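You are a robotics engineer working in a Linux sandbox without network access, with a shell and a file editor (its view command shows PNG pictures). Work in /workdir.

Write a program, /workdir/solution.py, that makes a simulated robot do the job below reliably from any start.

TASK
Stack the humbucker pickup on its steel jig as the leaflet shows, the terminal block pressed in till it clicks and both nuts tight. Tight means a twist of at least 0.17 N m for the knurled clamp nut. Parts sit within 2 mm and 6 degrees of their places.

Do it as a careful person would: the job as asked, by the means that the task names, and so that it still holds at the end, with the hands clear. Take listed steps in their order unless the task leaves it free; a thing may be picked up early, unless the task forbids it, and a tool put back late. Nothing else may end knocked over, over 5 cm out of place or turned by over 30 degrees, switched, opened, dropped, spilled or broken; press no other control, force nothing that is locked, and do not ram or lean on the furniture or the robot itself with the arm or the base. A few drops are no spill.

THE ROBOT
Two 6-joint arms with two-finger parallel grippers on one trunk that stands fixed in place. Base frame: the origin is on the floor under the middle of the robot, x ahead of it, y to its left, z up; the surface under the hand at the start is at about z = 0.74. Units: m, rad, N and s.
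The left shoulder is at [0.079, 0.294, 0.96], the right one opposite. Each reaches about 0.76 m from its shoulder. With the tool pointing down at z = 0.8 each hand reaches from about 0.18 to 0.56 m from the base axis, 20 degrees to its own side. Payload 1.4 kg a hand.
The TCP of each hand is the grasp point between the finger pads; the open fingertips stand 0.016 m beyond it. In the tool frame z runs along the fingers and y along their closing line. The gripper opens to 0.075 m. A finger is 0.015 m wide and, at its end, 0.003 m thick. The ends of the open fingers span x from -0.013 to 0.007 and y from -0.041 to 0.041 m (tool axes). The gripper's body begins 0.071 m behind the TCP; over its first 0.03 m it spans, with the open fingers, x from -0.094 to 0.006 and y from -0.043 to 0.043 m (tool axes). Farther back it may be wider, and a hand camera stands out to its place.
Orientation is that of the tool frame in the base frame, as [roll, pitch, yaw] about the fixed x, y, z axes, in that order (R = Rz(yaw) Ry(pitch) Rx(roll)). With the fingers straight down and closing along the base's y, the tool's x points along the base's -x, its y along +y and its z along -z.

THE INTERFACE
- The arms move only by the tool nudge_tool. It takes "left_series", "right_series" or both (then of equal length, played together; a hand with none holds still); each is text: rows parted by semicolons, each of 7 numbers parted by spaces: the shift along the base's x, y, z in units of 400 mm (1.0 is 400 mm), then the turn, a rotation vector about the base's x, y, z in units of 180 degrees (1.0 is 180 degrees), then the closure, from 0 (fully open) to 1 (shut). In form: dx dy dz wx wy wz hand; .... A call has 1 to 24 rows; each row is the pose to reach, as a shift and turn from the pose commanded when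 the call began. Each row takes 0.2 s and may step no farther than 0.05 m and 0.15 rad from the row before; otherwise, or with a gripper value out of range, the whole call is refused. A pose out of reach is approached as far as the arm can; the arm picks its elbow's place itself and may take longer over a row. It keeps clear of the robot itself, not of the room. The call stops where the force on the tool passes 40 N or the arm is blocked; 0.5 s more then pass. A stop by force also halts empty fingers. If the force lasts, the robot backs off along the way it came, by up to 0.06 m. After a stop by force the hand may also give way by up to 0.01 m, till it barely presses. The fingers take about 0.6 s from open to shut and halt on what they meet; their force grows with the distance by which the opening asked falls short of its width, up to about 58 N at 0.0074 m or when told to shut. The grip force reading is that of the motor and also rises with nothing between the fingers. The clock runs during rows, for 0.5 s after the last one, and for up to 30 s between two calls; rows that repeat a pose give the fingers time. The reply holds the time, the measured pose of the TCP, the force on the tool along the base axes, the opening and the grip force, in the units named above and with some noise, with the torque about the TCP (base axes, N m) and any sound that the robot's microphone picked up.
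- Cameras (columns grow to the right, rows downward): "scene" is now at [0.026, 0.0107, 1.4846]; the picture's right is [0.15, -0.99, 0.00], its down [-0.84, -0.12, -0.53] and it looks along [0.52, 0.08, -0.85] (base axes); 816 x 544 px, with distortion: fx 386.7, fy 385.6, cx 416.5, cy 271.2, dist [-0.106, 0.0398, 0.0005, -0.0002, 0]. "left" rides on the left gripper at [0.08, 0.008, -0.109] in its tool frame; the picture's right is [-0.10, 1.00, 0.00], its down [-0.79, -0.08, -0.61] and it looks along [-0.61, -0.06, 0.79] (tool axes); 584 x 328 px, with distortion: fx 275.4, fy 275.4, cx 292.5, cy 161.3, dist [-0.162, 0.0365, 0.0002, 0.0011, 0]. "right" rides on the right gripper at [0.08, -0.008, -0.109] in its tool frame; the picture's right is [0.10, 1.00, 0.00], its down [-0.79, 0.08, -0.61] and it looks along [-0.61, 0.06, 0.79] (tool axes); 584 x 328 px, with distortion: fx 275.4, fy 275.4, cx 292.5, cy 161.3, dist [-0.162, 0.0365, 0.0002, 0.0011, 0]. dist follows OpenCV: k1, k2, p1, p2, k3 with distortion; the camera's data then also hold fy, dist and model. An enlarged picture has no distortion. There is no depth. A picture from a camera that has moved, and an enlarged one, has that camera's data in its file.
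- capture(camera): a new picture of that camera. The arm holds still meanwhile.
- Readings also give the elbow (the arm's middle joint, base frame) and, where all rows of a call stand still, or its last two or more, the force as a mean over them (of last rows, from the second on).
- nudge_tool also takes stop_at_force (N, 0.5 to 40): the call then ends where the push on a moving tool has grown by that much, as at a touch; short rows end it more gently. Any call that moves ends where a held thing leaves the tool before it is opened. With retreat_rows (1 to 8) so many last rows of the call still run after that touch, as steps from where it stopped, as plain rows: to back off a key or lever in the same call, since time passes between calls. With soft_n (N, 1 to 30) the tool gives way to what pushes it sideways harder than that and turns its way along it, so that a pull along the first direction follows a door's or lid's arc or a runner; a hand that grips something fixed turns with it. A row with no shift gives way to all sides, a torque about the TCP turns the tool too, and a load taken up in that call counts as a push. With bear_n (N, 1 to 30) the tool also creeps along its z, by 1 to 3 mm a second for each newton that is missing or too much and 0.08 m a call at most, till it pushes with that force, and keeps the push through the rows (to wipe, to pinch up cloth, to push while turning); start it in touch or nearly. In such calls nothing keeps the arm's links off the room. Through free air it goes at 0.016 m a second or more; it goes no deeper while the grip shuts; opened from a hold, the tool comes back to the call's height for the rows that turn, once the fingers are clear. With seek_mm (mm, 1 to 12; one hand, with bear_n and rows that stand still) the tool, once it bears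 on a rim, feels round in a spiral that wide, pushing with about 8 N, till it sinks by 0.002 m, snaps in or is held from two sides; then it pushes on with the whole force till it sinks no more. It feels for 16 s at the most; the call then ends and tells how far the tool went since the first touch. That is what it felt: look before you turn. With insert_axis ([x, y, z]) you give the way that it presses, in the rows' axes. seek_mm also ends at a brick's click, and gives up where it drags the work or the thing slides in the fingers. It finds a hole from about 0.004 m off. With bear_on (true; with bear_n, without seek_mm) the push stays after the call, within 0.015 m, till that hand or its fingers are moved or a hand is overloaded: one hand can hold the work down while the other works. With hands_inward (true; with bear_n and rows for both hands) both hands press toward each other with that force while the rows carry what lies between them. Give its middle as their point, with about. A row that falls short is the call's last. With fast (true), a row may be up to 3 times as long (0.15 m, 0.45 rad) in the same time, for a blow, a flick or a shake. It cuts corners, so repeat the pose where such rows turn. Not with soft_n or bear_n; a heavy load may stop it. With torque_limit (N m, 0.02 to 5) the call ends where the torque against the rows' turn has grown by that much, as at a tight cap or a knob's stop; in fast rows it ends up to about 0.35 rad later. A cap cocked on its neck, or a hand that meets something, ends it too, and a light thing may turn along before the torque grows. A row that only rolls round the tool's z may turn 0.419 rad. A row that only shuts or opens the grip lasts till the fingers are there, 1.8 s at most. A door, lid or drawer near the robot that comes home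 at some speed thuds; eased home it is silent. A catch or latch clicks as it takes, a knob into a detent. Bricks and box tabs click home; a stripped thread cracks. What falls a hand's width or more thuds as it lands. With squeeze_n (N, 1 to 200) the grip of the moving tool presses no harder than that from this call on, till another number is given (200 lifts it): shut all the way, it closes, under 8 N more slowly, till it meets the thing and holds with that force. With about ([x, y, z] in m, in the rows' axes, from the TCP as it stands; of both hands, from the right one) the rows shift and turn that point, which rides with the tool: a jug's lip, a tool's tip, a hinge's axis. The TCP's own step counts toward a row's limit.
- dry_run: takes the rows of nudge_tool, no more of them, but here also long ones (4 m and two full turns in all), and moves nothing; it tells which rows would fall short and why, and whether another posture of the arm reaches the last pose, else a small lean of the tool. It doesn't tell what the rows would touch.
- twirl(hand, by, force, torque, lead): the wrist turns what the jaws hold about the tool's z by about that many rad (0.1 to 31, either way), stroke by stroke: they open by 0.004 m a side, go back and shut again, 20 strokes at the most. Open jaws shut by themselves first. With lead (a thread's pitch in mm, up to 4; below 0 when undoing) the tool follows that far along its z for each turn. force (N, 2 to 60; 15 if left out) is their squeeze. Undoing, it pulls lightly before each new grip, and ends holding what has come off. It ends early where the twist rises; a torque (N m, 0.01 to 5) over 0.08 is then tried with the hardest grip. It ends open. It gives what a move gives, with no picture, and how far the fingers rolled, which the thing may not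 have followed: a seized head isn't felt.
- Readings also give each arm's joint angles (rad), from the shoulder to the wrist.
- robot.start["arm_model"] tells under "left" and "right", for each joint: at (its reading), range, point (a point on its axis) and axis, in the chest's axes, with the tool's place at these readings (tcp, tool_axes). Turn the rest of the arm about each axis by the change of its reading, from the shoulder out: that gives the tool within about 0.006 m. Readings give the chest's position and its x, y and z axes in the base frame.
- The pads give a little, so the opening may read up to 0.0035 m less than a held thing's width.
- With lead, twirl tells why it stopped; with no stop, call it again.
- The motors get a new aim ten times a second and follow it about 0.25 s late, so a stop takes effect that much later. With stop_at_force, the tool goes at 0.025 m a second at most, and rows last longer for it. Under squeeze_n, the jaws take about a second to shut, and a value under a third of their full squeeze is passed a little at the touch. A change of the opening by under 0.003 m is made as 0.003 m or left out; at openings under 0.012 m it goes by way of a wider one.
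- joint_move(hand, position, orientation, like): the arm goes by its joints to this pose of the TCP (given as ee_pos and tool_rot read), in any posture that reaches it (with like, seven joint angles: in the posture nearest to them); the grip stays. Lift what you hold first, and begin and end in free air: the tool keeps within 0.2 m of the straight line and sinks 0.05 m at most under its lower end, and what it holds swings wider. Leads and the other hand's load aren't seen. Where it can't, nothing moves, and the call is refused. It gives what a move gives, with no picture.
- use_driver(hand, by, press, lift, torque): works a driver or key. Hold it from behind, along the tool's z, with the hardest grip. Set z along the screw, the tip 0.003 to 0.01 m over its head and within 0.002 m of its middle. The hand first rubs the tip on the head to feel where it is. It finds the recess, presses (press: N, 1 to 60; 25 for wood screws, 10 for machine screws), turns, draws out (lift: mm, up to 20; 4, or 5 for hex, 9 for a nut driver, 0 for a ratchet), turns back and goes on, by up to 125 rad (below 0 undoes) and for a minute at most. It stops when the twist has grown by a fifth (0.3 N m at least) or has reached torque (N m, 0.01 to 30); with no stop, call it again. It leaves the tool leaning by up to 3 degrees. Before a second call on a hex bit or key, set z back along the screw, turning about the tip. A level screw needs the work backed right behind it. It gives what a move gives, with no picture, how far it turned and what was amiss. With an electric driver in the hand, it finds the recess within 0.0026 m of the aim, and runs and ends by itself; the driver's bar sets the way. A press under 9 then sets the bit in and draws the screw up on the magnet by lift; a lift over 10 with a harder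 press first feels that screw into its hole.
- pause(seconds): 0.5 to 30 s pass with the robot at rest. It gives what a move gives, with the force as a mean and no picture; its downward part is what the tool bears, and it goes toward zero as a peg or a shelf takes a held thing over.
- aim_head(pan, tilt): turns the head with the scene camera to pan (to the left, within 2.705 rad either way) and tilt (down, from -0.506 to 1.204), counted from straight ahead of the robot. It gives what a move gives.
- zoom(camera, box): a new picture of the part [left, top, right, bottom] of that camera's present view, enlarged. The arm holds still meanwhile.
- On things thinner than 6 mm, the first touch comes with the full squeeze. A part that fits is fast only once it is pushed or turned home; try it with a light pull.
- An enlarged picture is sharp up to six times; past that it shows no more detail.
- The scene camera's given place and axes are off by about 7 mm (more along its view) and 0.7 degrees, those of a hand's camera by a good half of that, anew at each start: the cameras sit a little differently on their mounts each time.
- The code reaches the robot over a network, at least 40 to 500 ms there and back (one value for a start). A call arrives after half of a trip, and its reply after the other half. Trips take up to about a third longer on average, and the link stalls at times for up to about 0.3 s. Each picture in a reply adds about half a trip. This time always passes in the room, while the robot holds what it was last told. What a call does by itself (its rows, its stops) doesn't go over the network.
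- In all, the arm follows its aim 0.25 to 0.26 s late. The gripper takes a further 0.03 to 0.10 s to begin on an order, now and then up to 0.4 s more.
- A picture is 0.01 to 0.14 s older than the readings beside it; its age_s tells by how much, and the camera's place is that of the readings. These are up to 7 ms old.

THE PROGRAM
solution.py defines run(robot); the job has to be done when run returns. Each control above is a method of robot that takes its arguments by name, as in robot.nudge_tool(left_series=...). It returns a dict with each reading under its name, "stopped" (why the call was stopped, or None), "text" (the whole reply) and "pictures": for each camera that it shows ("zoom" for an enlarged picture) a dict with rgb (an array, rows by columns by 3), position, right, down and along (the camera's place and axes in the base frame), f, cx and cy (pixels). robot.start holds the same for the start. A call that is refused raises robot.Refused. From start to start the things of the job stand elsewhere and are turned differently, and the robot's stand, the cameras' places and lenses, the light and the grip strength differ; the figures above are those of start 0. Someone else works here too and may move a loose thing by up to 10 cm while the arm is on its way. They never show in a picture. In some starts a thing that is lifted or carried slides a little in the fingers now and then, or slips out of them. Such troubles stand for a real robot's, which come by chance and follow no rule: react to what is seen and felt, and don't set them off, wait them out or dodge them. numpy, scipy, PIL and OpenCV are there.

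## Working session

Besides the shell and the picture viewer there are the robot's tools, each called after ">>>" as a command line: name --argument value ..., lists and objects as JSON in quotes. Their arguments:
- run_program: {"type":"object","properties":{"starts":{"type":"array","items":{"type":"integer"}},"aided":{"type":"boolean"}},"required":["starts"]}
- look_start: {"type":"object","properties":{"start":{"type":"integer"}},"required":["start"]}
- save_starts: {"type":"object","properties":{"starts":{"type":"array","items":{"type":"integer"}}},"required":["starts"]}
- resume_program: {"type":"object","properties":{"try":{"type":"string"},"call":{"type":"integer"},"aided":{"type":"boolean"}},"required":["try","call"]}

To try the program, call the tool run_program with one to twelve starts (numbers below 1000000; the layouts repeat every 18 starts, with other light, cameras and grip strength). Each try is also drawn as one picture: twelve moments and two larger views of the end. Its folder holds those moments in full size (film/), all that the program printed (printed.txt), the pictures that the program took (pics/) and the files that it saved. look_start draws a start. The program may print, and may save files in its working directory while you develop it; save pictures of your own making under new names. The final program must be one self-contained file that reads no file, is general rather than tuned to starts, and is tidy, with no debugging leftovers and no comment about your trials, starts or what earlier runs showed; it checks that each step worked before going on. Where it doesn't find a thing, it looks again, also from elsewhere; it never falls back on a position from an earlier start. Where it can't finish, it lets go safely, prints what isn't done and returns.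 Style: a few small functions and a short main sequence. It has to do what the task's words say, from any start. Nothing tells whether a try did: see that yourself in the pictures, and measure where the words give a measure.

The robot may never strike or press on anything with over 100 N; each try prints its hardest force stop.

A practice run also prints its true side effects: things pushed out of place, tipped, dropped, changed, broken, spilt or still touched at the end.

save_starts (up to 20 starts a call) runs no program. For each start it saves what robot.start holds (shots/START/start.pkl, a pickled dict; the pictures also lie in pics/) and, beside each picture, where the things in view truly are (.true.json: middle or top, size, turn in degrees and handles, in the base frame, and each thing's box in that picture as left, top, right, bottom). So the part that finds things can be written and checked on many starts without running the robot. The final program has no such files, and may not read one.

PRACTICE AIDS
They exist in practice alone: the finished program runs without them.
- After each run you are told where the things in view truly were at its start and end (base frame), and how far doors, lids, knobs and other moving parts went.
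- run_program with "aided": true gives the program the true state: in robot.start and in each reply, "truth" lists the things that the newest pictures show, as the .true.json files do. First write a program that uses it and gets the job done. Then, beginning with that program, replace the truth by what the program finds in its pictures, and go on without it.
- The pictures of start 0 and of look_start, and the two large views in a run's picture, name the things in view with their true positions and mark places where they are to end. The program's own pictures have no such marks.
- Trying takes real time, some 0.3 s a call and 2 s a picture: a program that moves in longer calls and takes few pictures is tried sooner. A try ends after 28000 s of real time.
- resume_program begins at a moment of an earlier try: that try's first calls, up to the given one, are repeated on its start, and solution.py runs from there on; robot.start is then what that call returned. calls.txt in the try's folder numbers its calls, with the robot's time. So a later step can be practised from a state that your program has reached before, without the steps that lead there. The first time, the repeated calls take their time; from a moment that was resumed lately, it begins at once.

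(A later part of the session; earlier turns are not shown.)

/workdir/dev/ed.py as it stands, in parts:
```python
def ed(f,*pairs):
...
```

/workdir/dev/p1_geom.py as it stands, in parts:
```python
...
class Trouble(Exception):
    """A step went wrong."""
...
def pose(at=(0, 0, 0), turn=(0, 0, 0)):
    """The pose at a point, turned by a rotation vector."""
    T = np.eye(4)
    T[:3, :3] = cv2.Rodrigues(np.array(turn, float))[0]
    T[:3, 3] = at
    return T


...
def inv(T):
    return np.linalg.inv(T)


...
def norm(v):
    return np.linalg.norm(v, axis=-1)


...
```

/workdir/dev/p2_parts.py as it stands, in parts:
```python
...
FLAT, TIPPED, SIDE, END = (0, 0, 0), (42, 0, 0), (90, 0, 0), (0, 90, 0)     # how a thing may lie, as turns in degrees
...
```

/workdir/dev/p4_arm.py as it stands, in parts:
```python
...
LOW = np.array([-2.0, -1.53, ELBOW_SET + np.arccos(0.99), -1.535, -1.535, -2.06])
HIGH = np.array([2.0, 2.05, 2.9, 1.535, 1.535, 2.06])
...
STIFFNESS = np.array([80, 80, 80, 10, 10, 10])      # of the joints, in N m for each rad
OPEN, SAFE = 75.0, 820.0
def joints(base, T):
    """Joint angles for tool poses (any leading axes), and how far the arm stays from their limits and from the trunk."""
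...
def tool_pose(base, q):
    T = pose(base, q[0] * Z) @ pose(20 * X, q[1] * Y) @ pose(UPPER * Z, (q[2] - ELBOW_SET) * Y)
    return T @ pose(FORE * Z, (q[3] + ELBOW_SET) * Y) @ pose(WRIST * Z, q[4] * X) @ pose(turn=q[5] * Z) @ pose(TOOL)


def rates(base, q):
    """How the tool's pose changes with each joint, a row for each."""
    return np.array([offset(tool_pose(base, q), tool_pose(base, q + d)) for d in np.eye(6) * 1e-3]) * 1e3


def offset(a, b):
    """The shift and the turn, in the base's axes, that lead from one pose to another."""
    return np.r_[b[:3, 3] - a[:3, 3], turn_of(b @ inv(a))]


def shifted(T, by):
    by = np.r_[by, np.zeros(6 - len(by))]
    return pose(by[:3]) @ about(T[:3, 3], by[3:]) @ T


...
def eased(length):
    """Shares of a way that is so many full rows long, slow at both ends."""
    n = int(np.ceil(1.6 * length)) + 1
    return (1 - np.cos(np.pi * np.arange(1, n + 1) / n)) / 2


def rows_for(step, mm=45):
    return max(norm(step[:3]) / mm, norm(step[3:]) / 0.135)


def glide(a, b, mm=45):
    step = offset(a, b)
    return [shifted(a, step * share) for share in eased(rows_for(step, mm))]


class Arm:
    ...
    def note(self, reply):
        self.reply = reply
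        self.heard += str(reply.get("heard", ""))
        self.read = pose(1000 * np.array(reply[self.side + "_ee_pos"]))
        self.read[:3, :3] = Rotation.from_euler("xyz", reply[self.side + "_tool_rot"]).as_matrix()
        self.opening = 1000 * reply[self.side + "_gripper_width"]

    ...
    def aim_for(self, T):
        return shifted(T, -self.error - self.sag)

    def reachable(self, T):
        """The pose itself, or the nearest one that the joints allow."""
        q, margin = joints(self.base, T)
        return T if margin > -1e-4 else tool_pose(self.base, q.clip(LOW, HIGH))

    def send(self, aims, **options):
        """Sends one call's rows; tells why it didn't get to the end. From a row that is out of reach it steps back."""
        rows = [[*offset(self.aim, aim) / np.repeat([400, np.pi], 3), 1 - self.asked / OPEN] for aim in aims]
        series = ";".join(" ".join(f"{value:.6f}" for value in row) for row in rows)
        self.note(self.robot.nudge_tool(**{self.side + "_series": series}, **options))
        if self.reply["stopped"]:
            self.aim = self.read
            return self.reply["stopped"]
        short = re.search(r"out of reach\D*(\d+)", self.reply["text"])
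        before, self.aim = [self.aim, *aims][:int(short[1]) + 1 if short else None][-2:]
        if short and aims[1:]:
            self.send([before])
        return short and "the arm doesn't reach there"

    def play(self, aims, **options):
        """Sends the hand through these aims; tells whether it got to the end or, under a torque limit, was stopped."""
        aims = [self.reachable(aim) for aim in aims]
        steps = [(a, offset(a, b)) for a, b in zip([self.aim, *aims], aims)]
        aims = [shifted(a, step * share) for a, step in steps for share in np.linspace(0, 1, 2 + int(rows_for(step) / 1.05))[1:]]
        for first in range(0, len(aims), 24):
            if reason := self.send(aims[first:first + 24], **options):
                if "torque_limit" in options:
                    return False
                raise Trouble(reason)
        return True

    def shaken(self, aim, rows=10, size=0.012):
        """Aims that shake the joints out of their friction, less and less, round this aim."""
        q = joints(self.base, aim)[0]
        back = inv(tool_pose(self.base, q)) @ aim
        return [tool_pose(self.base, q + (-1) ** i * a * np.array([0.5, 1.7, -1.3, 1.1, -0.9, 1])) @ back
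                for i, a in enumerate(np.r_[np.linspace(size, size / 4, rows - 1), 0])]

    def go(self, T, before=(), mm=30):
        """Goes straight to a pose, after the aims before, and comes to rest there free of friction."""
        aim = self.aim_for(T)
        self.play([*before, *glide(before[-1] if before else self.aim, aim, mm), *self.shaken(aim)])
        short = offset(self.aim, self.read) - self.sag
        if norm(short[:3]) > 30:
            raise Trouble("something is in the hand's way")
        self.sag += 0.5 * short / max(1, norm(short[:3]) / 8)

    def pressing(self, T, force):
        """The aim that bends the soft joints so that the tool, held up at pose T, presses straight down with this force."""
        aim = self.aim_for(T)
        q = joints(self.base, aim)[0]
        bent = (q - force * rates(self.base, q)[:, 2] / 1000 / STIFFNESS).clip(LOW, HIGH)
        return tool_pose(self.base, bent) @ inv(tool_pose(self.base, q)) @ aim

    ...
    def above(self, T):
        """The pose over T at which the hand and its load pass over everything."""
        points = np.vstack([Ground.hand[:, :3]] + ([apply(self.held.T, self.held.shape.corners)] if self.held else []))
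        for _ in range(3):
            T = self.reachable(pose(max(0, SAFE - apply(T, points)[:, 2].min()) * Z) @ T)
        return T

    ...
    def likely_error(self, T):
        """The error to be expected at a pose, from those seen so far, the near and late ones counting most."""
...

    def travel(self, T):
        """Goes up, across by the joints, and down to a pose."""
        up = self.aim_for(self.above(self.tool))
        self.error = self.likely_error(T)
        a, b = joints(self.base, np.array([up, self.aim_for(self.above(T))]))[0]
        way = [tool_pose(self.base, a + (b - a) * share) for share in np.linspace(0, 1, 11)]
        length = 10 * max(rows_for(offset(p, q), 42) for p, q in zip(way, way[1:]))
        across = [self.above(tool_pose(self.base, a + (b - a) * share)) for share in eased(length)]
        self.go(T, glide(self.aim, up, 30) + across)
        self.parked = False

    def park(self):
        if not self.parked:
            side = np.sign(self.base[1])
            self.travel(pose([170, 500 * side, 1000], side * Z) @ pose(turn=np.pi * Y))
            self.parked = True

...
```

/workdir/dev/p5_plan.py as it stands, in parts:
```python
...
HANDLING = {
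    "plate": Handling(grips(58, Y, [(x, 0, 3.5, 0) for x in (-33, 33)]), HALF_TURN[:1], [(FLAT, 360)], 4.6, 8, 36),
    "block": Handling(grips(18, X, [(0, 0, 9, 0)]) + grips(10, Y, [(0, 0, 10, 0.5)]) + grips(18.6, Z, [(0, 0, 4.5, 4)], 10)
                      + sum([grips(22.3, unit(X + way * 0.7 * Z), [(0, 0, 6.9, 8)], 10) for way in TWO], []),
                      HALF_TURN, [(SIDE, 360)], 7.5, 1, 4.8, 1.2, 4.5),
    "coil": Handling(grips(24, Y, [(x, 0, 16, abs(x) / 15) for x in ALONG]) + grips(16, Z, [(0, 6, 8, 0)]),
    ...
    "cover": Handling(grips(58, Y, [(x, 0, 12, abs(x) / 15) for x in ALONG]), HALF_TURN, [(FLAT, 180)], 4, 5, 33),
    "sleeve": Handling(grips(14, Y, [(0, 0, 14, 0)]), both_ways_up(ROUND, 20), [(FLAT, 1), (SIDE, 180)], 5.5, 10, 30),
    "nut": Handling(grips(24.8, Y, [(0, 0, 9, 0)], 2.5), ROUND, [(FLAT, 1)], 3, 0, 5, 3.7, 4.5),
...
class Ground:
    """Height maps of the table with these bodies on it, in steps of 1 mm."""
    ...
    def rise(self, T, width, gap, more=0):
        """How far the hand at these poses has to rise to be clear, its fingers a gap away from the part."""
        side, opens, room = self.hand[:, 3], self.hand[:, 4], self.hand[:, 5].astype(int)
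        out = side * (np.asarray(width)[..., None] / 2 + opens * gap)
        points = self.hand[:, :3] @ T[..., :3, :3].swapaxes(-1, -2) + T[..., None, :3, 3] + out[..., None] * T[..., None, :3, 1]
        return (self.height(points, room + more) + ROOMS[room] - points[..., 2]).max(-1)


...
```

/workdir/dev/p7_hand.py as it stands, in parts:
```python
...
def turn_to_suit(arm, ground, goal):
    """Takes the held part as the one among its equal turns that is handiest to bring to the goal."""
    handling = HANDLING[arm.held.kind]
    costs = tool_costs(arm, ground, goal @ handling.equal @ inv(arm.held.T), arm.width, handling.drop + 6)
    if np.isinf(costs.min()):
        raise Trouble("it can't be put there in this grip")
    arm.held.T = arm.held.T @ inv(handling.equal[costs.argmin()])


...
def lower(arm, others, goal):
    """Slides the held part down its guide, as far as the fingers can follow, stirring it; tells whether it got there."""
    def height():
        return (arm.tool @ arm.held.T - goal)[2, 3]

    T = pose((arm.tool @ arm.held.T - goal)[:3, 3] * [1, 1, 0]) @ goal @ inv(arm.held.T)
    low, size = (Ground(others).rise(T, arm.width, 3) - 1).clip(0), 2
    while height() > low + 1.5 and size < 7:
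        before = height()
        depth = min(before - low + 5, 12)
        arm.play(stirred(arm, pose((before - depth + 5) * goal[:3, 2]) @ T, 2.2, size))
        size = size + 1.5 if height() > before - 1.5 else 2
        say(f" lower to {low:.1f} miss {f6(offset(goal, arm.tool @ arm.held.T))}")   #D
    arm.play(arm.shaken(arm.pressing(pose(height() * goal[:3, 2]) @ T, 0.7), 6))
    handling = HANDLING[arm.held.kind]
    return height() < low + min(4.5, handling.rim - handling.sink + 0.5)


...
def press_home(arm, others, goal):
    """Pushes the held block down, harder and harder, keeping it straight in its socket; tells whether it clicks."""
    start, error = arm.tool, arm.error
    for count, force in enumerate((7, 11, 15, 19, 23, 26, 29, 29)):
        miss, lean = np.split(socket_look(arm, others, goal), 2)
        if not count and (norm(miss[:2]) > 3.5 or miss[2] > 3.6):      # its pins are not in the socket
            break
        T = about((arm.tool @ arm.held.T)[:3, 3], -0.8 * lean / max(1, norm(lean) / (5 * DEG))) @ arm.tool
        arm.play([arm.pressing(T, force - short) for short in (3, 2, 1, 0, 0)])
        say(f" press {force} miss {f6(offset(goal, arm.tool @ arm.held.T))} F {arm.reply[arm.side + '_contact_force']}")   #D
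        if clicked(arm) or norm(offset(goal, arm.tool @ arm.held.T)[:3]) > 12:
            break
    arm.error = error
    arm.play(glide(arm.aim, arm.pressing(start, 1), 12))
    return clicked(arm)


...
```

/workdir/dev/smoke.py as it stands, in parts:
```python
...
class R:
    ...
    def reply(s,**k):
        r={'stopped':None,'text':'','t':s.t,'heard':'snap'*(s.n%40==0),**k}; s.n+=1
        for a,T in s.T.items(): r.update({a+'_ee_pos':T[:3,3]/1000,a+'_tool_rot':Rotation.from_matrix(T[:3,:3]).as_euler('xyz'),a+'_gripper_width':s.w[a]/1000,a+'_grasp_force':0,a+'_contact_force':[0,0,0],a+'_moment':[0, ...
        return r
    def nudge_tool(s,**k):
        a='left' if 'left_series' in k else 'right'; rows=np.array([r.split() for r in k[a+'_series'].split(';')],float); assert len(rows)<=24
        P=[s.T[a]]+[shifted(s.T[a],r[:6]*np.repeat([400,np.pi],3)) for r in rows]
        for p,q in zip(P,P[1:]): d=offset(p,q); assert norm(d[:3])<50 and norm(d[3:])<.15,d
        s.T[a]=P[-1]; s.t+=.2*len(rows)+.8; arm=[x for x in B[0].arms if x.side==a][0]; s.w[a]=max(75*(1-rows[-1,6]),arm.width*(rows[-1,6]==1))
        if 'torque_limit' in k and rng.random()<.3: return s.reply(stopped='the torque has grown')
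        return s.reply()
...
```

```bash
cd /workdir/dev; mkdir -p old11; cp p*.py dbg.py old11/; python - <<'E'
from ed import ed
ed('p4_arm',
('    def send(self, aims, **options):','    def shaken('),
'''    def send(self, aims, **options):
        """Sends one call's rows; tells whether the arm got to their end. A stop that comes from outside is a trouble."""
        rows = [[*offset(self.aim, aim) / np.repeat([400, np.pi], 3), 1 - self.asked / OPEN] for aim in aims]
        series = ";".join(" ".join(f"{value:.6f}" for value in row) for row in rows)
        self.note(self.robot.nudge_tool(**{self.side + "_series": series}, **options))
        if reason := self.reply["stopped"]:
            self.aim = self.read
            if "torque_limit" not in options and "blocked;" not in reason:
                raise Trouble(reason)
        elif reason := re.search(r"out of reach\\D*(\\d+)(?:.*?short by ([\\d.]+) m)?", self.reply["text"]):
            before, aim = [self.aim, *aims][int(reason[1]) - 1:][:2]
            back = offset(aim, before)
            self.aim = shifted(aim, back * min(1, 1000 * float(reason[2] or 0) / (norm(back[:3]) + 0.1)))
        else:
            self.aim = aims[-1]
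        return not reason

    def play(self, aims, **options):
        """Sends the hand through these aims; tells whether it got to their end."""
        aims = [self.reachable(aim) for aim in aims]
        steps = [(a, offset(a, b)) for a, b in zip([self.aim, *aims], aims)]
        aims = [shifted(a, step * share) for a, step in steps for share in np.linspace(0, 1, 2 + int(rows_for(step) / 1.05))[1:]]
        return all(self.send(aims[first:first + 24], **options) for first in range(0, len(aims), 24))

    def follow(self, aims):
        """Sends the hand through these aims; tells whether it got to their end or near it."""
        return self.play(aims) or norm(offset(aims[-1], self.aim)[:3]) < 15

''',
'''        self.play([*before, *glide(before[-1] if before else self.aim, aim, mm), *self.shaken(aim)])
''','''        if not self.follow([*before, *glide(before[-1] if before else self.aim, aim, mm), *self.shaken(aim)]):
            raise Trouble("the arm doesn't reach there")
''',
('    def pressing(self, T, force):','        return tool_pose(self.base, bent)'),
'''    def pressing(self, T, force, ahead=0):
        """The aim that bends the soft joints so that the tool, held up at pose T, presses down, and ahead, with these forces."""
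        aim = self.aim_for(T)
        q = joints(self.base, aim)[0]
        bent = (q + rates(self.base, q)[:, :3] @ [ahead, 0, -force] / 1000 / STIFFNESS).clip(LOW, HIGH)
''',
('    def travel(self, T):','    def park('),
'''    def way_over(self, T, error):
        """The aims that lead up, and then across by the joints, to over a pose at which the readings have this error."""
        up = self.aim_for(self.above(self.tool))
        a, b = joints(self.base, np.array([up, shifted(self.above(T), -error - self.sag)]))[0]
        way = [tool_pose(self.base, a + (b - a) * share) for share in np.linspace(0, 1, 11)]
        length = 10 * max(rows_for(offset(p, q), 42) for p, q in zip(way, way[1:]))
        return glide(self.aim, up, 30) + [self.above(tool_pose(self.base, a + (b - a) * share)) for share in eased(length)]

    def travel(self, T):
        """Goes over everything to a pose. Where the arm is in its own way it starts anew, if need be farther from the trunk."""
        error, self.parked = self.likely_error(T), False
        for _ in range(6):
            if self.follow(self.way_over(T, error)):
                self.error = error
                return self.go(T)
            if "robot's body" in self.reply["text"]:
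                self.play([pose(12 * X) @ self.aim])
        raise Trouble("the arm doesn't get across")

''')
ed('p7_hand',
'''    start, error = arm.tool, arm.error
''','''    start, error, ahead = arm.tool, arm.error, 0
''',
'''        arm.play([arm.pressing(T, force - short) for short in (3, 2, 1, 0, 0)])
''','''        while not arm.play([arm.pressing(T, force - less, ahead) for less in (3, 2, 1, 0, 0)]) and ahead < 10:
            ahead += 2.5        # this keeps the aim clear of the trunk
''',
'''    T = pose((arm.tool @ arm.held.T - goal)[:3, 3] * [1, 1, 0]) @ goal @ inv(arm.held.T)
    low, size = (Ground(others).rise(T, arm.width, 3) - 1).clip(0), 2
''','''    handling, T, size = HANDLING[arm.held.kind], goal @ inv(arm.held.T), 2
    low = (Ground(others).rise(T, arm.width, 3) - 1).clip(0, handling.drop + 5)
    T = pose((arm.tool @ arm.held.T - goal)[:3, 3] * [1, 1, 0]) @ T
''',
'''    handling = HANDLING[arm.held.kind]
    return height() < low + min(4.5, handling.rim - handling.sink + 0.5)
''','''    astray = norm((arm.tool @ arm.held.T - goal)[:2, 3]) > 6.5
    return height() < low + min(4.5, handling.rim - handling.sink + 0.5) and not astray
''')
ed('p5_plan','[(FLAT, 1), (SIDE, 180)], 5.5, 10, 30),','[(FLAT, 1), (SIDE, 180)], 5.5, 10, 30, 3.5),')
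E
cat ed.py; sed -n 1,75p p3_vision.py; grep -n "class Overview" -A62 p6_find.py
```

```text
def ed(f,*pairs):
    s=open(f'/workdir/dev/{f}.py').read()
    for a,b in zip(pairs[::2],pairs[1::2]):
        if isinstance(a,tuple):
            i=s.index(a[0]); j=s.index(a[1],i) if a[1] else len(s); s=s[:i]+b+s[j:]
        else:
            assert s.count(a)==1,(s.count(a),a); s=s.replace(a,b)
    open(f'/workdir/dev/{f}.py','w').write(s)

# ---------------------------------------------------------------- fitting shapes to pictures

class View:
    """An enlarged picture, its camera's pose and its colour gradients."""

    def __init__(self, picture, T, white=215):
        self.T, self.rgb, self.f, self.white = T, picture["rgb"], picture["f"], white
        self.centre = np.array([picture["cx"], picture["cy"]])
        self.size = np.array(self.rgb.shape[1::-1])
        self.tone = cv2.GaussianBlur(np.log(self.rgb.astype(np.float32) + 25), (0, 0), 1.0)
        self.gx = cv2.Sobel(self.tone, -1, 1, 0, scale=1 / 8)
        self.gy = cv2.Sobel(self.tone, -1, 0, 1, scale=1 / 8)
        self.grain = max(0.002, float(np.percentile(norm(self.gx[::4, ::4]), 35)))

    @property
    def eye(self):
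        return self.T[:3, 3]

    @property
    def projection(self):
        return np.array([[self.f, 0, self.centre[0]], [0, self.f, self.centre[1]], [0, 0, 1]]) @ self.T[:3, :3].T

    def project(self, points):
        c = (points - self.eye) @ self.T[:3, :3]
        return c[..., :2] / np.maximum(c[..., 2:], 1) * self.f + self.centre

    def ray(self, pixels):
        flat = (np.asarray(pixels) - self.centre) / self.f
        return np.concatenate([flat, np.ones_like(flat[..., :1])], -1) @ self.T[:3, :3].T

    def on_level(self, pixels, z):
        ray = self.ray(pixels)
        return self.eye + ray * ((z - self.eye[2]) / ray[..., 2:])

    def shows(self, pixels, border=3):
        return ((pixels > border) & (pixels < self.size - 1 - border)).all(-1)

    def sample(self, image, pixels):
        flat = pixels.astype(np.float32).reshape(len(pixels), -1, 2)
        return cv2.remap(image, flat, None, cv2.INTER_LINEAR).reshape(*pixels.shape[:-1], -1)

    def contrast(self, pixels, normals):
        """How strongly an edge with these normals shows at these pixels."""
        gx, gy = self.sample(self.gx, pixels), self.sample(self.gy, pixels)
        nx, ny = normals[..., :1], normals[..., 1:]
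        return (norm(gx * nx + gy * ny) - 0.8 * norm(gx * ny - gy * nx)).clip(0)

    def belief(self, contrast, faint=0.008):
        return contrast ** 2 / (contrast ** 2 + (3 * self.grain) ** 2 + faint ** 2)


def camera_pose(picture):
    T = frame(1000 * np.array(picture["position"]), picture["right"], picture["down"], picture["along"])
    return pose(T[:3, 3], turn_of(T))


def outline(view, bodies, others=(), most=700):
    """The bodies' edge points that the view should show, with their pixels and normals in the picture."""
    points, tangents, lengths = [], [], []
    for body in bodies:
        seen = body.shape.facing(apply(inv(body.T), view.eye))
        points.append(apply(body.T, body.shape.points[seen]))
        tangents.append(body.shape.tangents[seen] @ body.T[:3, :3].T)
        lengths.append(body.shape.lengths[seen])
    points, tangents, lengths = np.vstack(points), np.vstack(tangents), np.concatenate(lengths)
    pixels = view.project(points)
    along = view.project(points + tangents) - pixels
    spans = np.cumsum(norm(along) * lengths * view.shows(pixels))
    keep = np.flatnonzero(np.diff(spans // max(2.5, spans[-1] / most), prepend=0))
    keep = keep[in_sight(view, points[keep], [*bodies, *others], bodies)]
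    return points[keep], pixels[keep], unit(along[keep])[:, ::-1] * [1, -1]


def in_sight(view, points, bodies, exact=()):
70:class Overview(View):
71-    """Pictures of a camera, joined into one that looks straight down, with the edges that nothing explains yet."""
72-
73-    def __init__(self, camera, T, middle):
74-        eye, shape = T[:3, 3], (np.array([540, 900]) / GRAIN).astype(int)
75-        self.T, self.f = frame(eye, -Y, -X, -Z), (eye[2] - MAT) / GRAIN
76-        self.centre = shape[::-1] / 2 + (middle - eye)[1::-1] / GRAIN
77-        total, weights = np.zeros((*shape, 3), np.float32), np.full((*shape, 1), 1e-6, np.float32)
78-        for view in [camera.zoom(T, around(middle + [x, y, 0], 165)) for x in (-130, 130) for y in (-295, 0, 295)]:
79-            warp = self.projection @ inv(view.projection)
80-            inside = np.minimum(*np.meshgrid(*(np.minimum(np.arange(n), np.arange(n)[::-1]) for n in view.size)))
81-            rgb, weight = (cv2.warpPerspective(image.astype(np.float32), warp, tuple(shape[::-1])) for image in (view.rgb, inside))
82-            both = (weight > 2) & (weights[..., 0] > 2)
83-            gain = np.median((total / weights)[both] / (rgb[both] + 1e-3), axis=0) if both.any() else 1
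84-            total += gain * rgb * weight[..., None]
85-            weights += weight[..., None]
86-        rgb = np.where(weights > 0.5, total / weights, total.sum((0, 1)) / weights.sum())
87-        super().__init__({"rgb": (215 * rgb / white_of(rgb)).clip(0, 255).astype(np.uint8), "f": self.f,
88-                          "cx": self.centre[0], "cy": self.centre[1]}, self.T)
89-        gx, gy = self.gx[::2, ::2], self.gy[::2, ::2]
90-        across = [norm(gx * np.cos(a) + gy * np.sin(a)) for a in (np.arange(WAYS, dtype=np.float32) * np.pi / WAYS)]
91-        self.edges = np.array([self.belief((across[i] - 0.8 * across[i - WAYS // 2]).clip(0)) for i in range(WAYS)])
92-        self.bare = cv2.erode((weights[..., 0] > 0.5).astype(np.uint8), square(9))
93-        self.free = np.repeat(self.bare[None, ::2, ::2], WAYS, 0)
94-        self.colours = colours_of(self)
95-
96-    def cover(self, body, solids=slice(None), ring=False):
97-        """The pixels that some of a body's solids cover, or those in a ring round them, as an index."""
98-        pixels = (self.project(body.corners)[:, None] + [[-5], [5]]).reshape(-1, 2).clip(0, self.size - 1).astype(int)
99-        low, label = pixels.min(0), np.zeros(np.ptp(pixels, axis=0)[::-1] + 1, np.uint8)
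100-        parts = [apply(body.T, corners) for corners in body.shape.solids]
101-        for i in np.argsort([-norm(part.mean(0) - self.eye) for part in parts]):
102-            hull = cv2.convexHull((self.project(parts[i]) - low).round().astype(np.int32))
103-            cv2.fillConvexPoly(label, hull, int(i in range(len(parts))[solids]))
104-        rows, columns = np.nonzero(cv2.dilate(label, square(7)) - label if ring else label)
105-        return rows + low[1], columns + low[0]
106-
107-    def explain(self, body, others, bearing=()):
108-        """Takes a body's edges off the maps, and all of it but for the kinds that may be bearing something."""
109-        _, pixels, normals = outline(self, [body], others, 5000)
110-        taken = np.zeros_like(self.bare)
111-        if body.kind not in ("board", "tray", "riser", *bearing):
112-            taken[self.cover(body, slice(body.kind == "jig", None))] = 1
113-        for corners, _ in body.shape.rims:
114-            cv2.fillConvexPoly(taken, self.project(apply(body.T, corners)).astype(np.int32), 1)
115-        self.bare &= 1 - cv2.dilate(taken, square(3))
116-        for way, free in enumerate(self.free):
117-            line = np.zeros_like(free)
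118-            line[tuple((pixels[(way_of(normals) - way + 1) % WAYS < 3] / 2).round().astype(int).T[::-1])] = 1
119-            free &= (1 - cv2.dilate(line, square(3))) & self.bare[::2, ::2]
120-
121-    def guesses(self, kind, most):
122-        """Rough poses at which the free edges and the colours look most like a thing of this kind."""
123-        shape, (colours, ways) = SHAPES[kind], LOOKS[kind]
124-        slack = int(np.clip(shape.radius / 18, 1, 4))
125-        edges = np.array([cv2.dilate(e, square(2 * slack + 1)) for e in self.edges * self.free])
126-        width = int(min(np.ptp(shape.corners, axis=0)[:2]) / GRAIN / 2)
127-        seeds = cv2.blur(np.float32(np.any([self.colours[c][::2, ::2] for c in colours], 0) * self.bare[::2, ::2]), (width, width)) > 0.45
128-        seeds &= cv2.blur(edges.mean(0), (int(shape.radius / GRAIN),) * 2) > 0.05
129-        step = slack + (slack > 1)
130-        seeds = np.argwhere(seeds[::step, ::step]) * step
131-        tiles, found = (seeds // 80) @ [100, 1], []
132-        for here in (seeds[tiles == tile] for tile in np.unique(tiles)):
```

```bash
cd /workdir/dev; export OMP_NUM_THREADS=1 OPENBLAS_NUM_THREADS=1; grep -n "GRAIN *=\|WAYS *=\|GRAIN, WAYS\|\.tone" p*.py; sed -n 1,69p p6_find.py; cat smoke.py; cat build.py
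```

```text
p3_vision.py:11:        self.tone = cv2.GaussianBlur(np.log(self.rgb.astype(np.float32) + 25), (0, 0), 1.0)
p3_vision.py:12:        self.gx = cv2.Sobel(self.tone, -1, 1, 0, scale=1 / 8)
p3_vision.py:13:        self.gy = cv2.Sobel(self.tone, -1, 0, 1, scale=1 / 8)
p6_find.py:7:GRAIN, WAYS = 0.45, 8                # mm a pixel of the view from above, and how many directions of edges are told apart


# ---------------------------------------------------------------- finding the things

FIXED = {"tray": (212.8, -76.9, 0), "holder": (-120.1, 75.6, 0), "riser": (-220, -84, 0)}     # on the board, in its axes
MAT_COLOUR = np.array([0.415, 0.61, 0.535])
GRAIN, WAYS = 0.45, 8                # mm a pixel of the view from above, and how many directions of edges are told apart

# For each kind: its colours, and how it may lie, each way with the range of turns that look different.
LOOKS = {
    "jig": (["grey", "glare"], [(FLAT, 180)]),
    "plate": (["red"], [(FLAT, 360)]),
    "cover": (["teal"], [(FLAT, 180)]),
    "coil": (["grey", "copper", "glare"], [(FLAT, 180), (SIDE, 180), ((20, 0, 0), 360), ((42, 0, 0), 360), ((0, 10, 0), 360)]),
    "block": (["yellow"], [(SIDE, 360), (END, 360), (FLAT, 180), ((180, 0, 0), 180)]),
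    "nut": (["dark"], [(FLAT, 1)]),
    "sleeve": (["grey"], [(FLAT, 1), (SIDE, 180)]),
    "pole": (["grey", "brass", "glare"], [(FLAT, 1), (SIDE, 180)]),
}


def colours_of(view):
    r, g, b = np.moveaxis(cv2.blur(view.rgb, (3, 3)) / np.float32(view.white), -1, 0) + 0.03
    grey = (r > 0.8 * g) & (r < 1.17 * g) & (b > 0.78 * g) & (b < 1.35 * g)
    return {"grey": grey, "dark": grey & (g < 0.55), "glare": (r > 1.05) & (g > 0.9), "red": (r > 1.55 * g) & (b > 0.7 * g),
            "teal": (g > 1.9 * r) & (b > 0.95 * g), "yellow": (b < 0.55 * g) & (r < 1.35 * g) & (r > 0.95 * g),
            "copper": (r > 1.3 * g) & (b < 0.7 * g), "brass": (b < 0.55 * g) & (r > 0.8 * g)}


def green(rgb):
    r, g, b = np.moveaxis(cv2.GaussianBlur(rgb, (0, 0), 1.5).astype(np.float32), -1, 0)
    return (g > 1.2 * r) & (g < 1.9 * r) & (g > 1.07 * b) & (g < 1.7 * b) & (g > 30)


def white_of(rgb):
    """How white would show, going by the mat."""
    return np.median(rgb[green(rgb)], axis=0) / MAT_COLOUR


def tint(view, body, others, colours=None):
    """The share of a body, as far as it is in sight, that shows in its colours."""
    points = body.shape.points[::2]
    points = apply(body.T, points + 2 * unit(body.shape.middle - points))
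    pixels = view.project(points[in_sight(view, points, others)])
    columns, rows = pixels[view.shows(pixels)].astype(int).T
    masks = colours_of(view)
    return np.any([masks[colour][rows, columns] for colour in colours or LOOKS[body.kind][0]], axis=0).sum() / max(len(rows), 1)


def square(width):
    return np.ones((width, width), np.uint8)


def largest(mask, opening):
    """The hull of the largest patch of a mask, without what is thinner than the opening."""
    solid = np.zeros(mask.shape, np.uint8)
    cv2.drawContours(solid, cv2.findContours(mask.astype(np.uint8), cv2.RETR_EXTERNAL, cv2.CHAIN_APPROX_SIMPLE)[0], -1, 1, -1)
    patches = cv2.findContours(cv2.morphologyEx(solid, cv2.MORPH_OPEN, square(opening)), cv2.RETR_EXTERNAL, cv2.CHAIN_APPROX_SIMPLE)[0]
    return cv2.convexHull(max(patches, key=cv2.contourArea))[:, 0] if patches else []


def way_of(normals):
    return (np.arctan2(normals[:, 1], normals[:, 0]) * WAYS / np.pi).round().astype(int) % WAYS


def leans(body):
    return abs(body.T[2, :3]).max() < np.cos(1.5 * DEG)


# runs solution.py against a kinematic fake with all vision stubbed: catches plain programming errors
import sys,pickle,numpy as np,cv2
from lib import rundir
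src=open('/workdir/solution.py').read(); G={'__name__':'s'}; exec(compile(src,'solution.py','exec'),G); globals().update({k:v for k,v in G.items() if not k.startswith('__')})
start=pickle.load(open('/workdir/shots/0/start.pkl','rb')); layout=sys.argv[1]; rng=np.random.default_rng(int(sys.argv[2]) if sys.argv[2:] else 0); flaky=float(sys.argv[3]) if sys.argv[3:] else 0
class Refused(Exception): pass
class R:
    Refused=Refused; start=start
    def __init__(s):
        s.T={a:pose(1000*np.array(start[a+'_ee_pos']))@frame((0,0,0),*Rotation.from_euler('xyz',start[a+'_tool_rot']).as_matrix().T) for a in('left','right')}; s.w={'left':75,'right':75}; s.t=0; s.n=0
    def reply(s,**k):
        r={'stopped':None,'text':'','t':s.t,'heard':'snap'*(s.n%40==0),**k}; s.n+=1
        for a,T in s.T.items(): r.update({a+'_ee_pos':T[:3,3]/1000,a+'_tool_rot':Rotation.from_matrix(T[:3,:3]).as_euler('xyz'),a+'_gripper_width':s.w[a]/1000,a+'_grasp_force':0,a+'_contact_force':[0,0,0],a+'_moment':[0,0,rng.random()*.5]})
        return r
    def nudge_tool(s,**k):
        a='left' if 'left_series' in k else 'right'; rows=np.array([r.split() for r in k[a+'_series'].split(';')],float); assert len(rows)<=24
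        P=[s.T[a]]+[shifted(s.T[a],r[:6]*np.repeat([400,np.pi],3)) for r in rows]
        for p,q in zip(P,P[1:]): d=offset(p,q); assert norm(d[:3])<50 and norm(d[3:])<.15,d
        s.T[a]=P[-1]; s.t+=.2*len(rows)+.8; arm=[x for x in B[0].arms if x.side==a][0]; s.w[a]=max(75*(1-rows[-1,6]),arm.width*(rows[-1,6]==1))
        if 'torque_limit' in k and rng.random()<.3: return s.reply(stopped='the torque has grown')
        return s.reply()
    def aim_head(s,**k): return s.reply()
    def pause(s,**k): return s.reply()
    def capture(s,camera): return s.reply(pictures=start['pictures'])
    def zoom(s,camera,box): p=start['pictures'][camera]; return s.reply(pictures={'zoom':p})
B=[]; init=Bench.__init__
def i2(s,r): B.append(s); init(s,r)
Bench.__init__=i2
def survey(s):
    for a in s.arms: a.park()
    W=[Body(k,T,Shape(c,step=20)) if k=='leaflet' else Body(k,T,colour=c) for k,T,c in pickle.load(open(f'/workdir/dev/worlds/w{layout}.pkl','rb'))]
    s.fixed=W[:5]; s.stack=s.stack or W[5:6]; s.loose=s.loose or W[6:]
Bench.survey=survey
G['fit']=lambda *a,**k:(np.eye(4),0.9 if rng.random()>flaky else 0.2); G['tint']=lambda *a:.9; G['white_of']=lambda r:215; G['save']=lambda:0; Arm.calibrate=lambda s:0
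G['checkpoint']=lambda *a:0
G['get_round_']=G['get_round']
G['get_round']=lambda *a:G['get_round_'](*a)*0+rng.random()*3
look=Arm.look
def l2(s,*a):
    v=look(s,*a); s.sag*=0; return v
Arm.look=l2
Arm.pressing=lambda s,T,f: pose(-f*Z/0.45)@s.aim_for(T)
G['run'](R())
# build.py [final] [stop=N] [from=RUN:CALL] [extra pieces...]
import sys,pickle,glob,base64,zlib,re
args=sys.argv[1:]; opt=dict(a.split('=') for a in args if '=' in a); extra=[a for a in args if '=' not in a and a!='final']
src=''.join(open(f).read() for f in sorted(glob.glob('/workdir/dev/p[0-9]_*.py')))
if 'final' in args:
    src=''.join(l for l in src.splitlines(True) if not l.rstrip().endswith('#D'))
else:
    resume=''
    if 'from' in opt:
        r,n=opt['from'].split(':'); S=pickle.load(open(sorted(glob.glob(f'/workdir/runs/{r}*'))[0]+'/log.pkl','rb'))[2]
        resume=base64.b64encode(zlib.compress(pickle.dumps([S[int(n)]]))).decode()
    src+=open('/workdir/dev/dbg.py').read().replace('%STOP%',opt.get('stop','99')).replace('%RESUME%',repr(resume))
    src+=''.join(open(f'/workdir/dev/{p}.py').read() for p in extra)
compile(src,'s','exec'); open('/workdir/solution.py','w').write(src); print(len(src.split('\n')),'lines')
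```

```bash
cd /workdir/dev; export OMP_NUM_THREADS=1 OPENBLAS_NUM_THREADS=1; cat lib.py | head -40; cat t_find.py | head -30; sed -n 132,316p p6_find.py
```

```text
import glob as _g
from util import *
for _f in sorted(_g.glob('/workdir/dev/p[0-9]_*.py')): exec(compile(open(_f).read(),_f,'exec'))
np.set_printoptions(suppress=True,precision=1,linewidth=220)
def f1(v): return "[" + " ".join(f"{x:.1f}" for x in v) + "]"
def f6(v): return f1(v[:3]) + f1(np.asarray(v[3:]) / DEG)
def draw(v,bodies,others=(),k=1,im=None):
    im=cv2.resize(v.rgb,None,fx=k,fy=k,interpolation=cv2.INTER_CUBIC) if im is None else im
    if not bodies: return im
    P,uv,n=outline(v,bodies,others,most=2500); s=support(v,uv,n)
    for (u,w),q in zip(uv,s): cv2.circle(im,(int(((u+.5)*k-.5)*16),int(((w+.5)*k-.5)*16)),6,(0,255,0) if q>.3 else (255,0,255),-1,cv2.LINE_AA,4)
    return im
def calib(vs,B):
    S=[b for b in B if b.kind in('jig','plate','cover')]; piv=pose([500,S[0].T[1,3],760])
    for srch,sp in((25,[15,15,5,.01,.01,.01]),(3,[15,15,15,.02,.02,.02]),(0,[15,15,15,.02,.02,.02])):
        M,sh=fit(vs,S,[],piv,sp,srch)
        for v in vs: v.T=inv(M)@v.T
    return sh
def rundir(r): return sorted(_g.glob(f'/workdir/runs/{r}*'),key=len)[0]
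def picture(d,n,LOG):
    files=sorted([f for f in _g.glob(f'{d}/pics/*.png') if not f.split('/')[-1].startswith('000')],key=lambda f:int(f.split('/')[-1].split('_')[0]))
    k=sum(1 for l in LOG[:n] if l[0] in('zoom','capture')); return load(files[k-1])
def bodies_of(rows): return [Body(k, T, Shape(s, step=20) if k == "leaflet" else FINGERS[s[0]] if s else None, c) for k, T, s, c in rows]
def say(*a): print(a[0])
def shot(*a): pass
import os as _o; _o.system('rm -f /tmp/a.png')
from lib import *
import sys,time
COUNTS={'jig':1,'plate':1,'cover':1,'coil':2,'block':1,'nut':2,'sleeve':2,'pole':8}
NAMES={'jig':'potting jig','plate':'pickup base plate','cover':'pickup cover','coil':'pickup coil','nut':'knurled clamp nut','sleeve':'clamp sleeve','pole':'pole piece'}
def go(s):
    t0=time.time(); d,ps=survey(s); T=truth(s)
    pl=[t for t in T if t['name']=='pickup base plate'][0]['centre']; mid=np.array([pl[0]*1000+80,pl[1]*1000-220,751])
    vs=[View(p,camera_pose(p)) for p in ps]; cam=type('C',(),{'zoom':lambda s,T,P:vs.pop(0)})(); v=Overview(cam,vs[0].T,mid); W=find_board(v); L=find_leaflet(v,W[0]); W+=L
    for b in W: v.explain(b,[])
    out=f'{s} '
    for k,n in COUNTS.items():
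        t=time.time(); F=find(v,W,k,n); W+=F
        off=W[0].T[:3,3]-[pl[0]*1000+94,pl[1]*1000-220,751]; G=pose([pl[0]*1000+94,pl[1]*1000-220,751],-np.pi/2*Z)@inv(W[0].T)
        out+=f'|{k[:2]} '+' '.join(f'{b.score*100:.0f}'+(f'{b.colour[0]}{b.val*100:.0f}' if b.kind=='coil' else b.colour[:1]) for b in F)+(f' ({F[-1].second*100:.0f})' if F else '')+(' MISSING' if len(F)<n else '')+(f' {time.time()-t:.0f}s' if 't' in sys.argv else '')
    bad=[]; crops=[]
    for t in T:
        k=[k for k,n in NAMES.items() if n==t['name']]
        if k:
            e=min([apply(G,b.middle)-1000*np.array(t['centre']) for b in W if b.kind==k[0]]+[np.ones(3)*99],key=norm)
            if norm(e)>3: crops.append(v.project(apply(inv(G),1000*np.array(t['centre']))).astype(int)); bad.append(f"{k[0]}{[int(1000*c) for c in t['centre']]}t{t['tilt']}{f1(e)}")
    print(out,f'{time.time()-t0:.0f}s',*bad,sep='  ',flush=True)
    pickle.dump([(b.kind,b.T,b.shape.solids if b.kind=='leaflet' else b.colour) for b in W],open(f'/tmp/w{s}.pkl','wb'))
    im=cv2.resize(v.rgb,None,fx=2,fy=2,interpolation=cv2.INTER_CUBIC)
    for b in W[4:]: draw(v,[b],near(W,b),2,im)
    Image.fromarray(im).save(f'/tmp/f{s}.png'); pickle.dump((v.rgb,v.f,v.centre,v.T),open(f'/tmp/v{s}.pkl','wb'))
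    return [cv2.putText(np.ascontiguousarray(im[max(0,2*y-140):2*y+140,max(0,2*x-140):2*x+140]),str(s),(2,14),0,.5,(255,255,0)) for x,y in crops]
if __name__=='__main__':
    from multiprocessing import Pool
    cv2.setNumThreads(1)
    with Pool(2) as p: ims=sum(p.map(go,[int(a) for a in sys.argv[1:] if a.isdigit()] or range(18),1),[])
        for here in (seeds[tiles == tile] for tile in np.unique(tiles)):
            origin = 2 * here.mean(0)[::-1]
            for lie, yaw in ((lie, yaw) for lie, span in ways for yaw in np.arange(0, span * DEG, min(0.27, 2 * slack / shape.radius))):
                turn = pose(turn=yaw * Z) @ pose(turn=np.array(lie) * DEG)
                _, pixels, normals = outline(self, [self.placed(kind, turn, origin)], most=60)
                at = (here[:, None] + ((pixels - origin)[:, ::-1] / 2).round().astype(int)).clip(0, np.array(edges.shape[1:]) - 1)
                score = edges[way_of(normals), at[..., 0], at[..., 1]].sum(1) / max(len(pixels), 20)
                while score.max() > 0.35:
                    found.append((score.max(), lie, turn, here[score.argmax()]))
                    score *= norm(here - found[-1][-1]) > 0.6 * shape.radius
        chosen = []
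        for _, lie, turn, at in sorted(found, key=lambda guess: -guess[0]):
            same = [norm(at - there) < 0.6 * shape.radius for other, _, there in chosen if other == lie]
            if len(same) < most and sum(same) < (1 if len(ways) < 4 else 2):
                chosen.append((lie, turn, at))
        return [self.placed(kind, turn, 2 * at[::-1]) for _, turn, at in chosen]

    def placed(self, kind, turn, pixel):
        """A body on the level of the mat, turned so, with the middle of its top at this pixel."""
        body = Body(kind, turn)
        return body.at(pose(self.on_level(pixel, MAT + np.ptp(body.corners[:, 2])) - body.top) @ turn)

    def score(self, body, others):
        """How well the picture bears a body out, from 0 to 1."""
        _, pixels, normals = outline(self, [body], others)
        shown = body
        if body.kind == "pole":     # its sides mirror what it stands on
            shown = Body("top", np.eye(4), Shape([body.corners[body.corners[:, 2] > body.top[2] - 4]], step=99))
        cover = self.cover(shown)
        if len(pixels) < 30 or not len(cover[0]):
            return 0
        columns, rows = (pixels / 2).round().astype(int).T
        edges = np.minimum(support(self, pixels, normals, 0.022), 0.7 + self.free[way_of(normals), rows, columns]).mean()
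        inside, outside = (np.any([self.colours[colour][at] for colour in LOOKS[body.kind][0]], axis=0).mean()
                           for at in (cover, self.cover(body, ring=True)))
        return edges * min(1, inside / 0.75) * max(0.6, 1 - outside) * min(1, 0.3 + self.bare[cover].mean()) - 0.06 * leans(body)

    def colour(self, body):
        if body.kind == "pole":
            return "brass" if self.colours["brass"][self.cover(body)].mean() > 0.2 else "steel"
        if body.kind == "coil":
            red, _, blue = np.median(self.rgb[self.cover(body, slice(2))], axis=0)
            body.val = (red - blue) / 100   #D
            return "cream" if red - blue > 12 and red > 70 or red > 170 else "black"
        return ""


def settle(body, eye, ground):
    """Slides a body along its line of sight till it rests on the ground."""
    ray = (eye - body.middle) / (eye - body.middle)[2]
    low = body.T[2, 3] if body.kind == "jig" else body.corners[:, 2].min()
    level = MAT if body.kind == "jig" or not leans(body) and ground.height(body.middle + (MAT - low) * ray) > MAT - 0.5 else TABLE
    lifts = level - low + np.arange(0, 0.1 if body.kind == "jig" else 40, 0.25)
    points = apply(body.T, body.shape.points[::3])
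    tried = points + unit(body.middle - points) * [2.5, 2.5, 0] + lifts[:, None, None] * ray
    sunk = (ground.height(tried) - tried[..., 2]).max(1)
    first = np.argmax(sunk < 0.7)
    return body.at(pose((lifts[first] + (first > 0) * sunk[first].clip(0)) * ray) @ body.T)


def hinge(body, others):
    """The frame about whose x a jig may rock where it reaches over the board's edge; else None."""
    for board in (other for other in others if (body.kind, other.kind) == ("jig", "board")):
        if board.shape.distance(apply(inv(board.T), body.corners) * [1, 1, 0]).max() > 15:
            return frame(body.T[:3, 3], *board.T[:3, :3].T)


def refit(view, bodies, others, shift=2.0, search=3):
    """Moves bodies as one over their support till they meet the picture; tells how well they do."""
    first = bodies[0]
    pivot, freedom = hinge(first, others), (0.4, 0.03, 2e-4)
    if pivot is None:
        pivot, freedom = pose(first.middle), (0.5, 0.02, 0.02) if abs(first.T[2, :3]).max() < 0.9999 else (0.05, 2e-4, 2e-4)
    motion, share = fit([view], bodies, others, pivot, [shift, shift, *freedom, shift / first.shape.radius], search)
    for body in bodies:
        body.T = motion @ body.T
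    return share


def oddness(body, moved, board):
    """How unlikely it is that a jig has rocked to a new pose: by the tilt, and by how deep it would reach into what is under it."""
    points = apply(moved.T, body.shape.points)
    over = board.shape.distance(apply(inv(board.T), points) * [1, 1, 0]) < 0.1
    return norm((moved.T - body.T)[:3, 2]) + 0.05 * max(0, (np.where(over, MAT, TABLE) - points[:, 2]).max() - 2)


def seek(view, bodies, others, reach):
    """Like refit, for bodies that may have been pushed as far as the reach; they stay as they are if they aren't found."""
    best, edge = (0, 0, bodies), hinge(bodies[0], others)
    close = [(0, 0 * Z), (4, 0 * Z)] + [(4, way * 3 * DEG * edge[:3, 0]) for way in TWO if edge is not None]
    wide = [(reach, turn * reach / 2 / max(bodies[0].shape.radius, 25) * Z) for turn in (0, -1, 1, -2, 2)]
    for count, (search, turn) in enumerate(close + wide, 1):
        moved = [body.at(about(bodies[0].middle, turn) @ body.T) for body in bodies]
        share = refit(view, moved, others, 3, search)
        if (merit := share - (0 if edge is None else oddness(bodies[0], moved[0], others[0]))) > best[0] + 0.03:
            best = merit, share, moved
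        if best[0] > (0.9 if count < len(close) else 0.75):
            break
    for body, there in zip(bodies, best[2]) if best[1] > 0.5 else ():
        body.T = there.T
    return best[1]


def refine(view, body, others, ground):
    """The body as it meets the view while resting on the ground: level and, where the ground is uneven, leaning."""
    body, fits = settle(body, view.eye, ground), []
    uneven = body.kind != "jig" and np.ptp(ground.height(np.vstack([body.corners, body.middle]), 1)) > 3
    for lean in [1e-3] * (not leans(body)) + [0.2] * int(uneven):
        for search in (0, body.shape.radius / 5, 0)[:2 + (lean > 0.1)]:
            motion, _ = fit([view], [body], others, pose(body.middle), [3, 3, 0.05, lean, lean, 0.15], search * (lean > 0.1), (7, 4, 3))
            body = settle(body.at(motion @ body.T), view.eye, ground)
        fits.append(body)
    if hinge(body, others) is not None:
        fits.append(body.at(body.T))
        seek(view, fits[-1:], others, 8)
    return fits


def askew(kind, world):
    """Poles as they would lean in the holes of the tray."""
    holes = [apply(tray.T, corners.mean(0) - 2 * Z) for tray in world if (kind, tray.kind) == ("pole", "tray") for corners, _ in tray.shape.rims]
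    return [Body(kind, pose(at) @ turn @ pose(-2.3 * Z)) for at in holes for turn in turned([((29, 0, 0), 360)], 20)]


def near(bodies, body, reach=40):
    return [other for other in without(bodies, body)
            if other.shape.distance(apply(inv(other.T), body.middle)) < body.shape.radius + reach]


def without(world, *bodies):
    return [body for body in world if body not in bodies]


def find_board(view):
    """The board with what is built on it; the view's pose is set right by it."""
    patch = largest(green(view.rgb), 5)
    if not len(patch):
        return []
    corners = view.on_level(cv2.boxPoints(cv2.minAreaRect(patch)), MAT)
    along = unit(max(corners[1] - corners[0], corners[2] - corners[1], key=norm))
    along *= -np.sign(along[1])
    T = frame(corners.mean(0), along, np.cross(Z, along), Z)
    bodies = [Body("board", T)] + [Body(kind, T @ pose(at)) for kind, at in FIXED.items()]
    mat = cv2.fillConvexPoly(np.zeros_like(view.rgb), patch, (255, 255, 255))
    mask = View({"rgb": mat, "f": view.f, "cx": view.centre[0], "cy": view.centre[1]}, view.T)
    given, spread = view.T, [8, 8, 8, 0.015, 0.015, 0.015]
    view.T = inv(fit([mask], [Body("mat", T)], [], T, spread, 0, (20, 10, 5, 3))[0]) @ view.T
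    motion, share = fit([view], bodies[:3], [], T, spread, 0, (4, 3, 3))
    found = inv(motion) @ view.T
    back = offset(found, given)
    back = pose(back[:3] * [1, 1, 0]) @ about(found[:3, 3], back[5] * Z)
    view.T = back @ found
    return [body.at(back @ body.T) for body in bodies if share > 0.3]


def find_leaflet(view, board):
    """A wall where the leaflet stands, behind the board."""
    mask = (view.colours["grey"] & ~view.colours["dark"]).astype(np.uint8)
    mask[view.cover(board)] = mask[int(view.project(board.middle)[1]):] = 0
    mask = cv2.morphologyEx(mask, cv2.MORPH_CLOSE, square(7))
    mask[:12] = cv2.morphologyEx(mask[:12].max(0, keepdims=True), cv2.MORPH_CLOSE, np.ones((1, 300), np.uint8))
    patch = largest(mask, 95)
    if not len(patch):
        return []
    foot = view.on_level(patch, TABLE)
    return [Body("leaflet", np.eye(4), Shape([np.vstack([foot, foot + [25, 0, 120]])], step=20))]


def find(view, world, kind, count, empty=()):
    """The things of a kind that the view shows best, as many as are asked for at most, and none at the empty spots."""
    ground, found = Ground(world), []
    bodies = [body for guess in view.guesses(kind, 2 + 2 * count) for body in refine(view, guess, near(world, guess), ground)]
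    bodies = [body for body in bodies + askew(kind, world) if all(norm(body.middle - spot) > 10 for spot in empty)]
    scores = [1.0] * len(bodies)
    while bodies and len(found) < count:
        scores = [view.score(body, near(world, body)) if not found or near([found[-1]], body, 5) or body is found[-1] else score
                  for body, score in zip(bodies, scores)]
        best = bodies[np.argmax(scores)]
        best.second = sorted([s for s, b in zip(scores, bodies) if norm(b.middle - best.middle) > 6] + [0])[-1]   #D
        if max(scores) < 0.22:
            break
        best.score, best.colour = max(scores), view.colour(best)
        view.explain(best, near(world, best))
        world, found = world + [best], found + [best]
    return found
```

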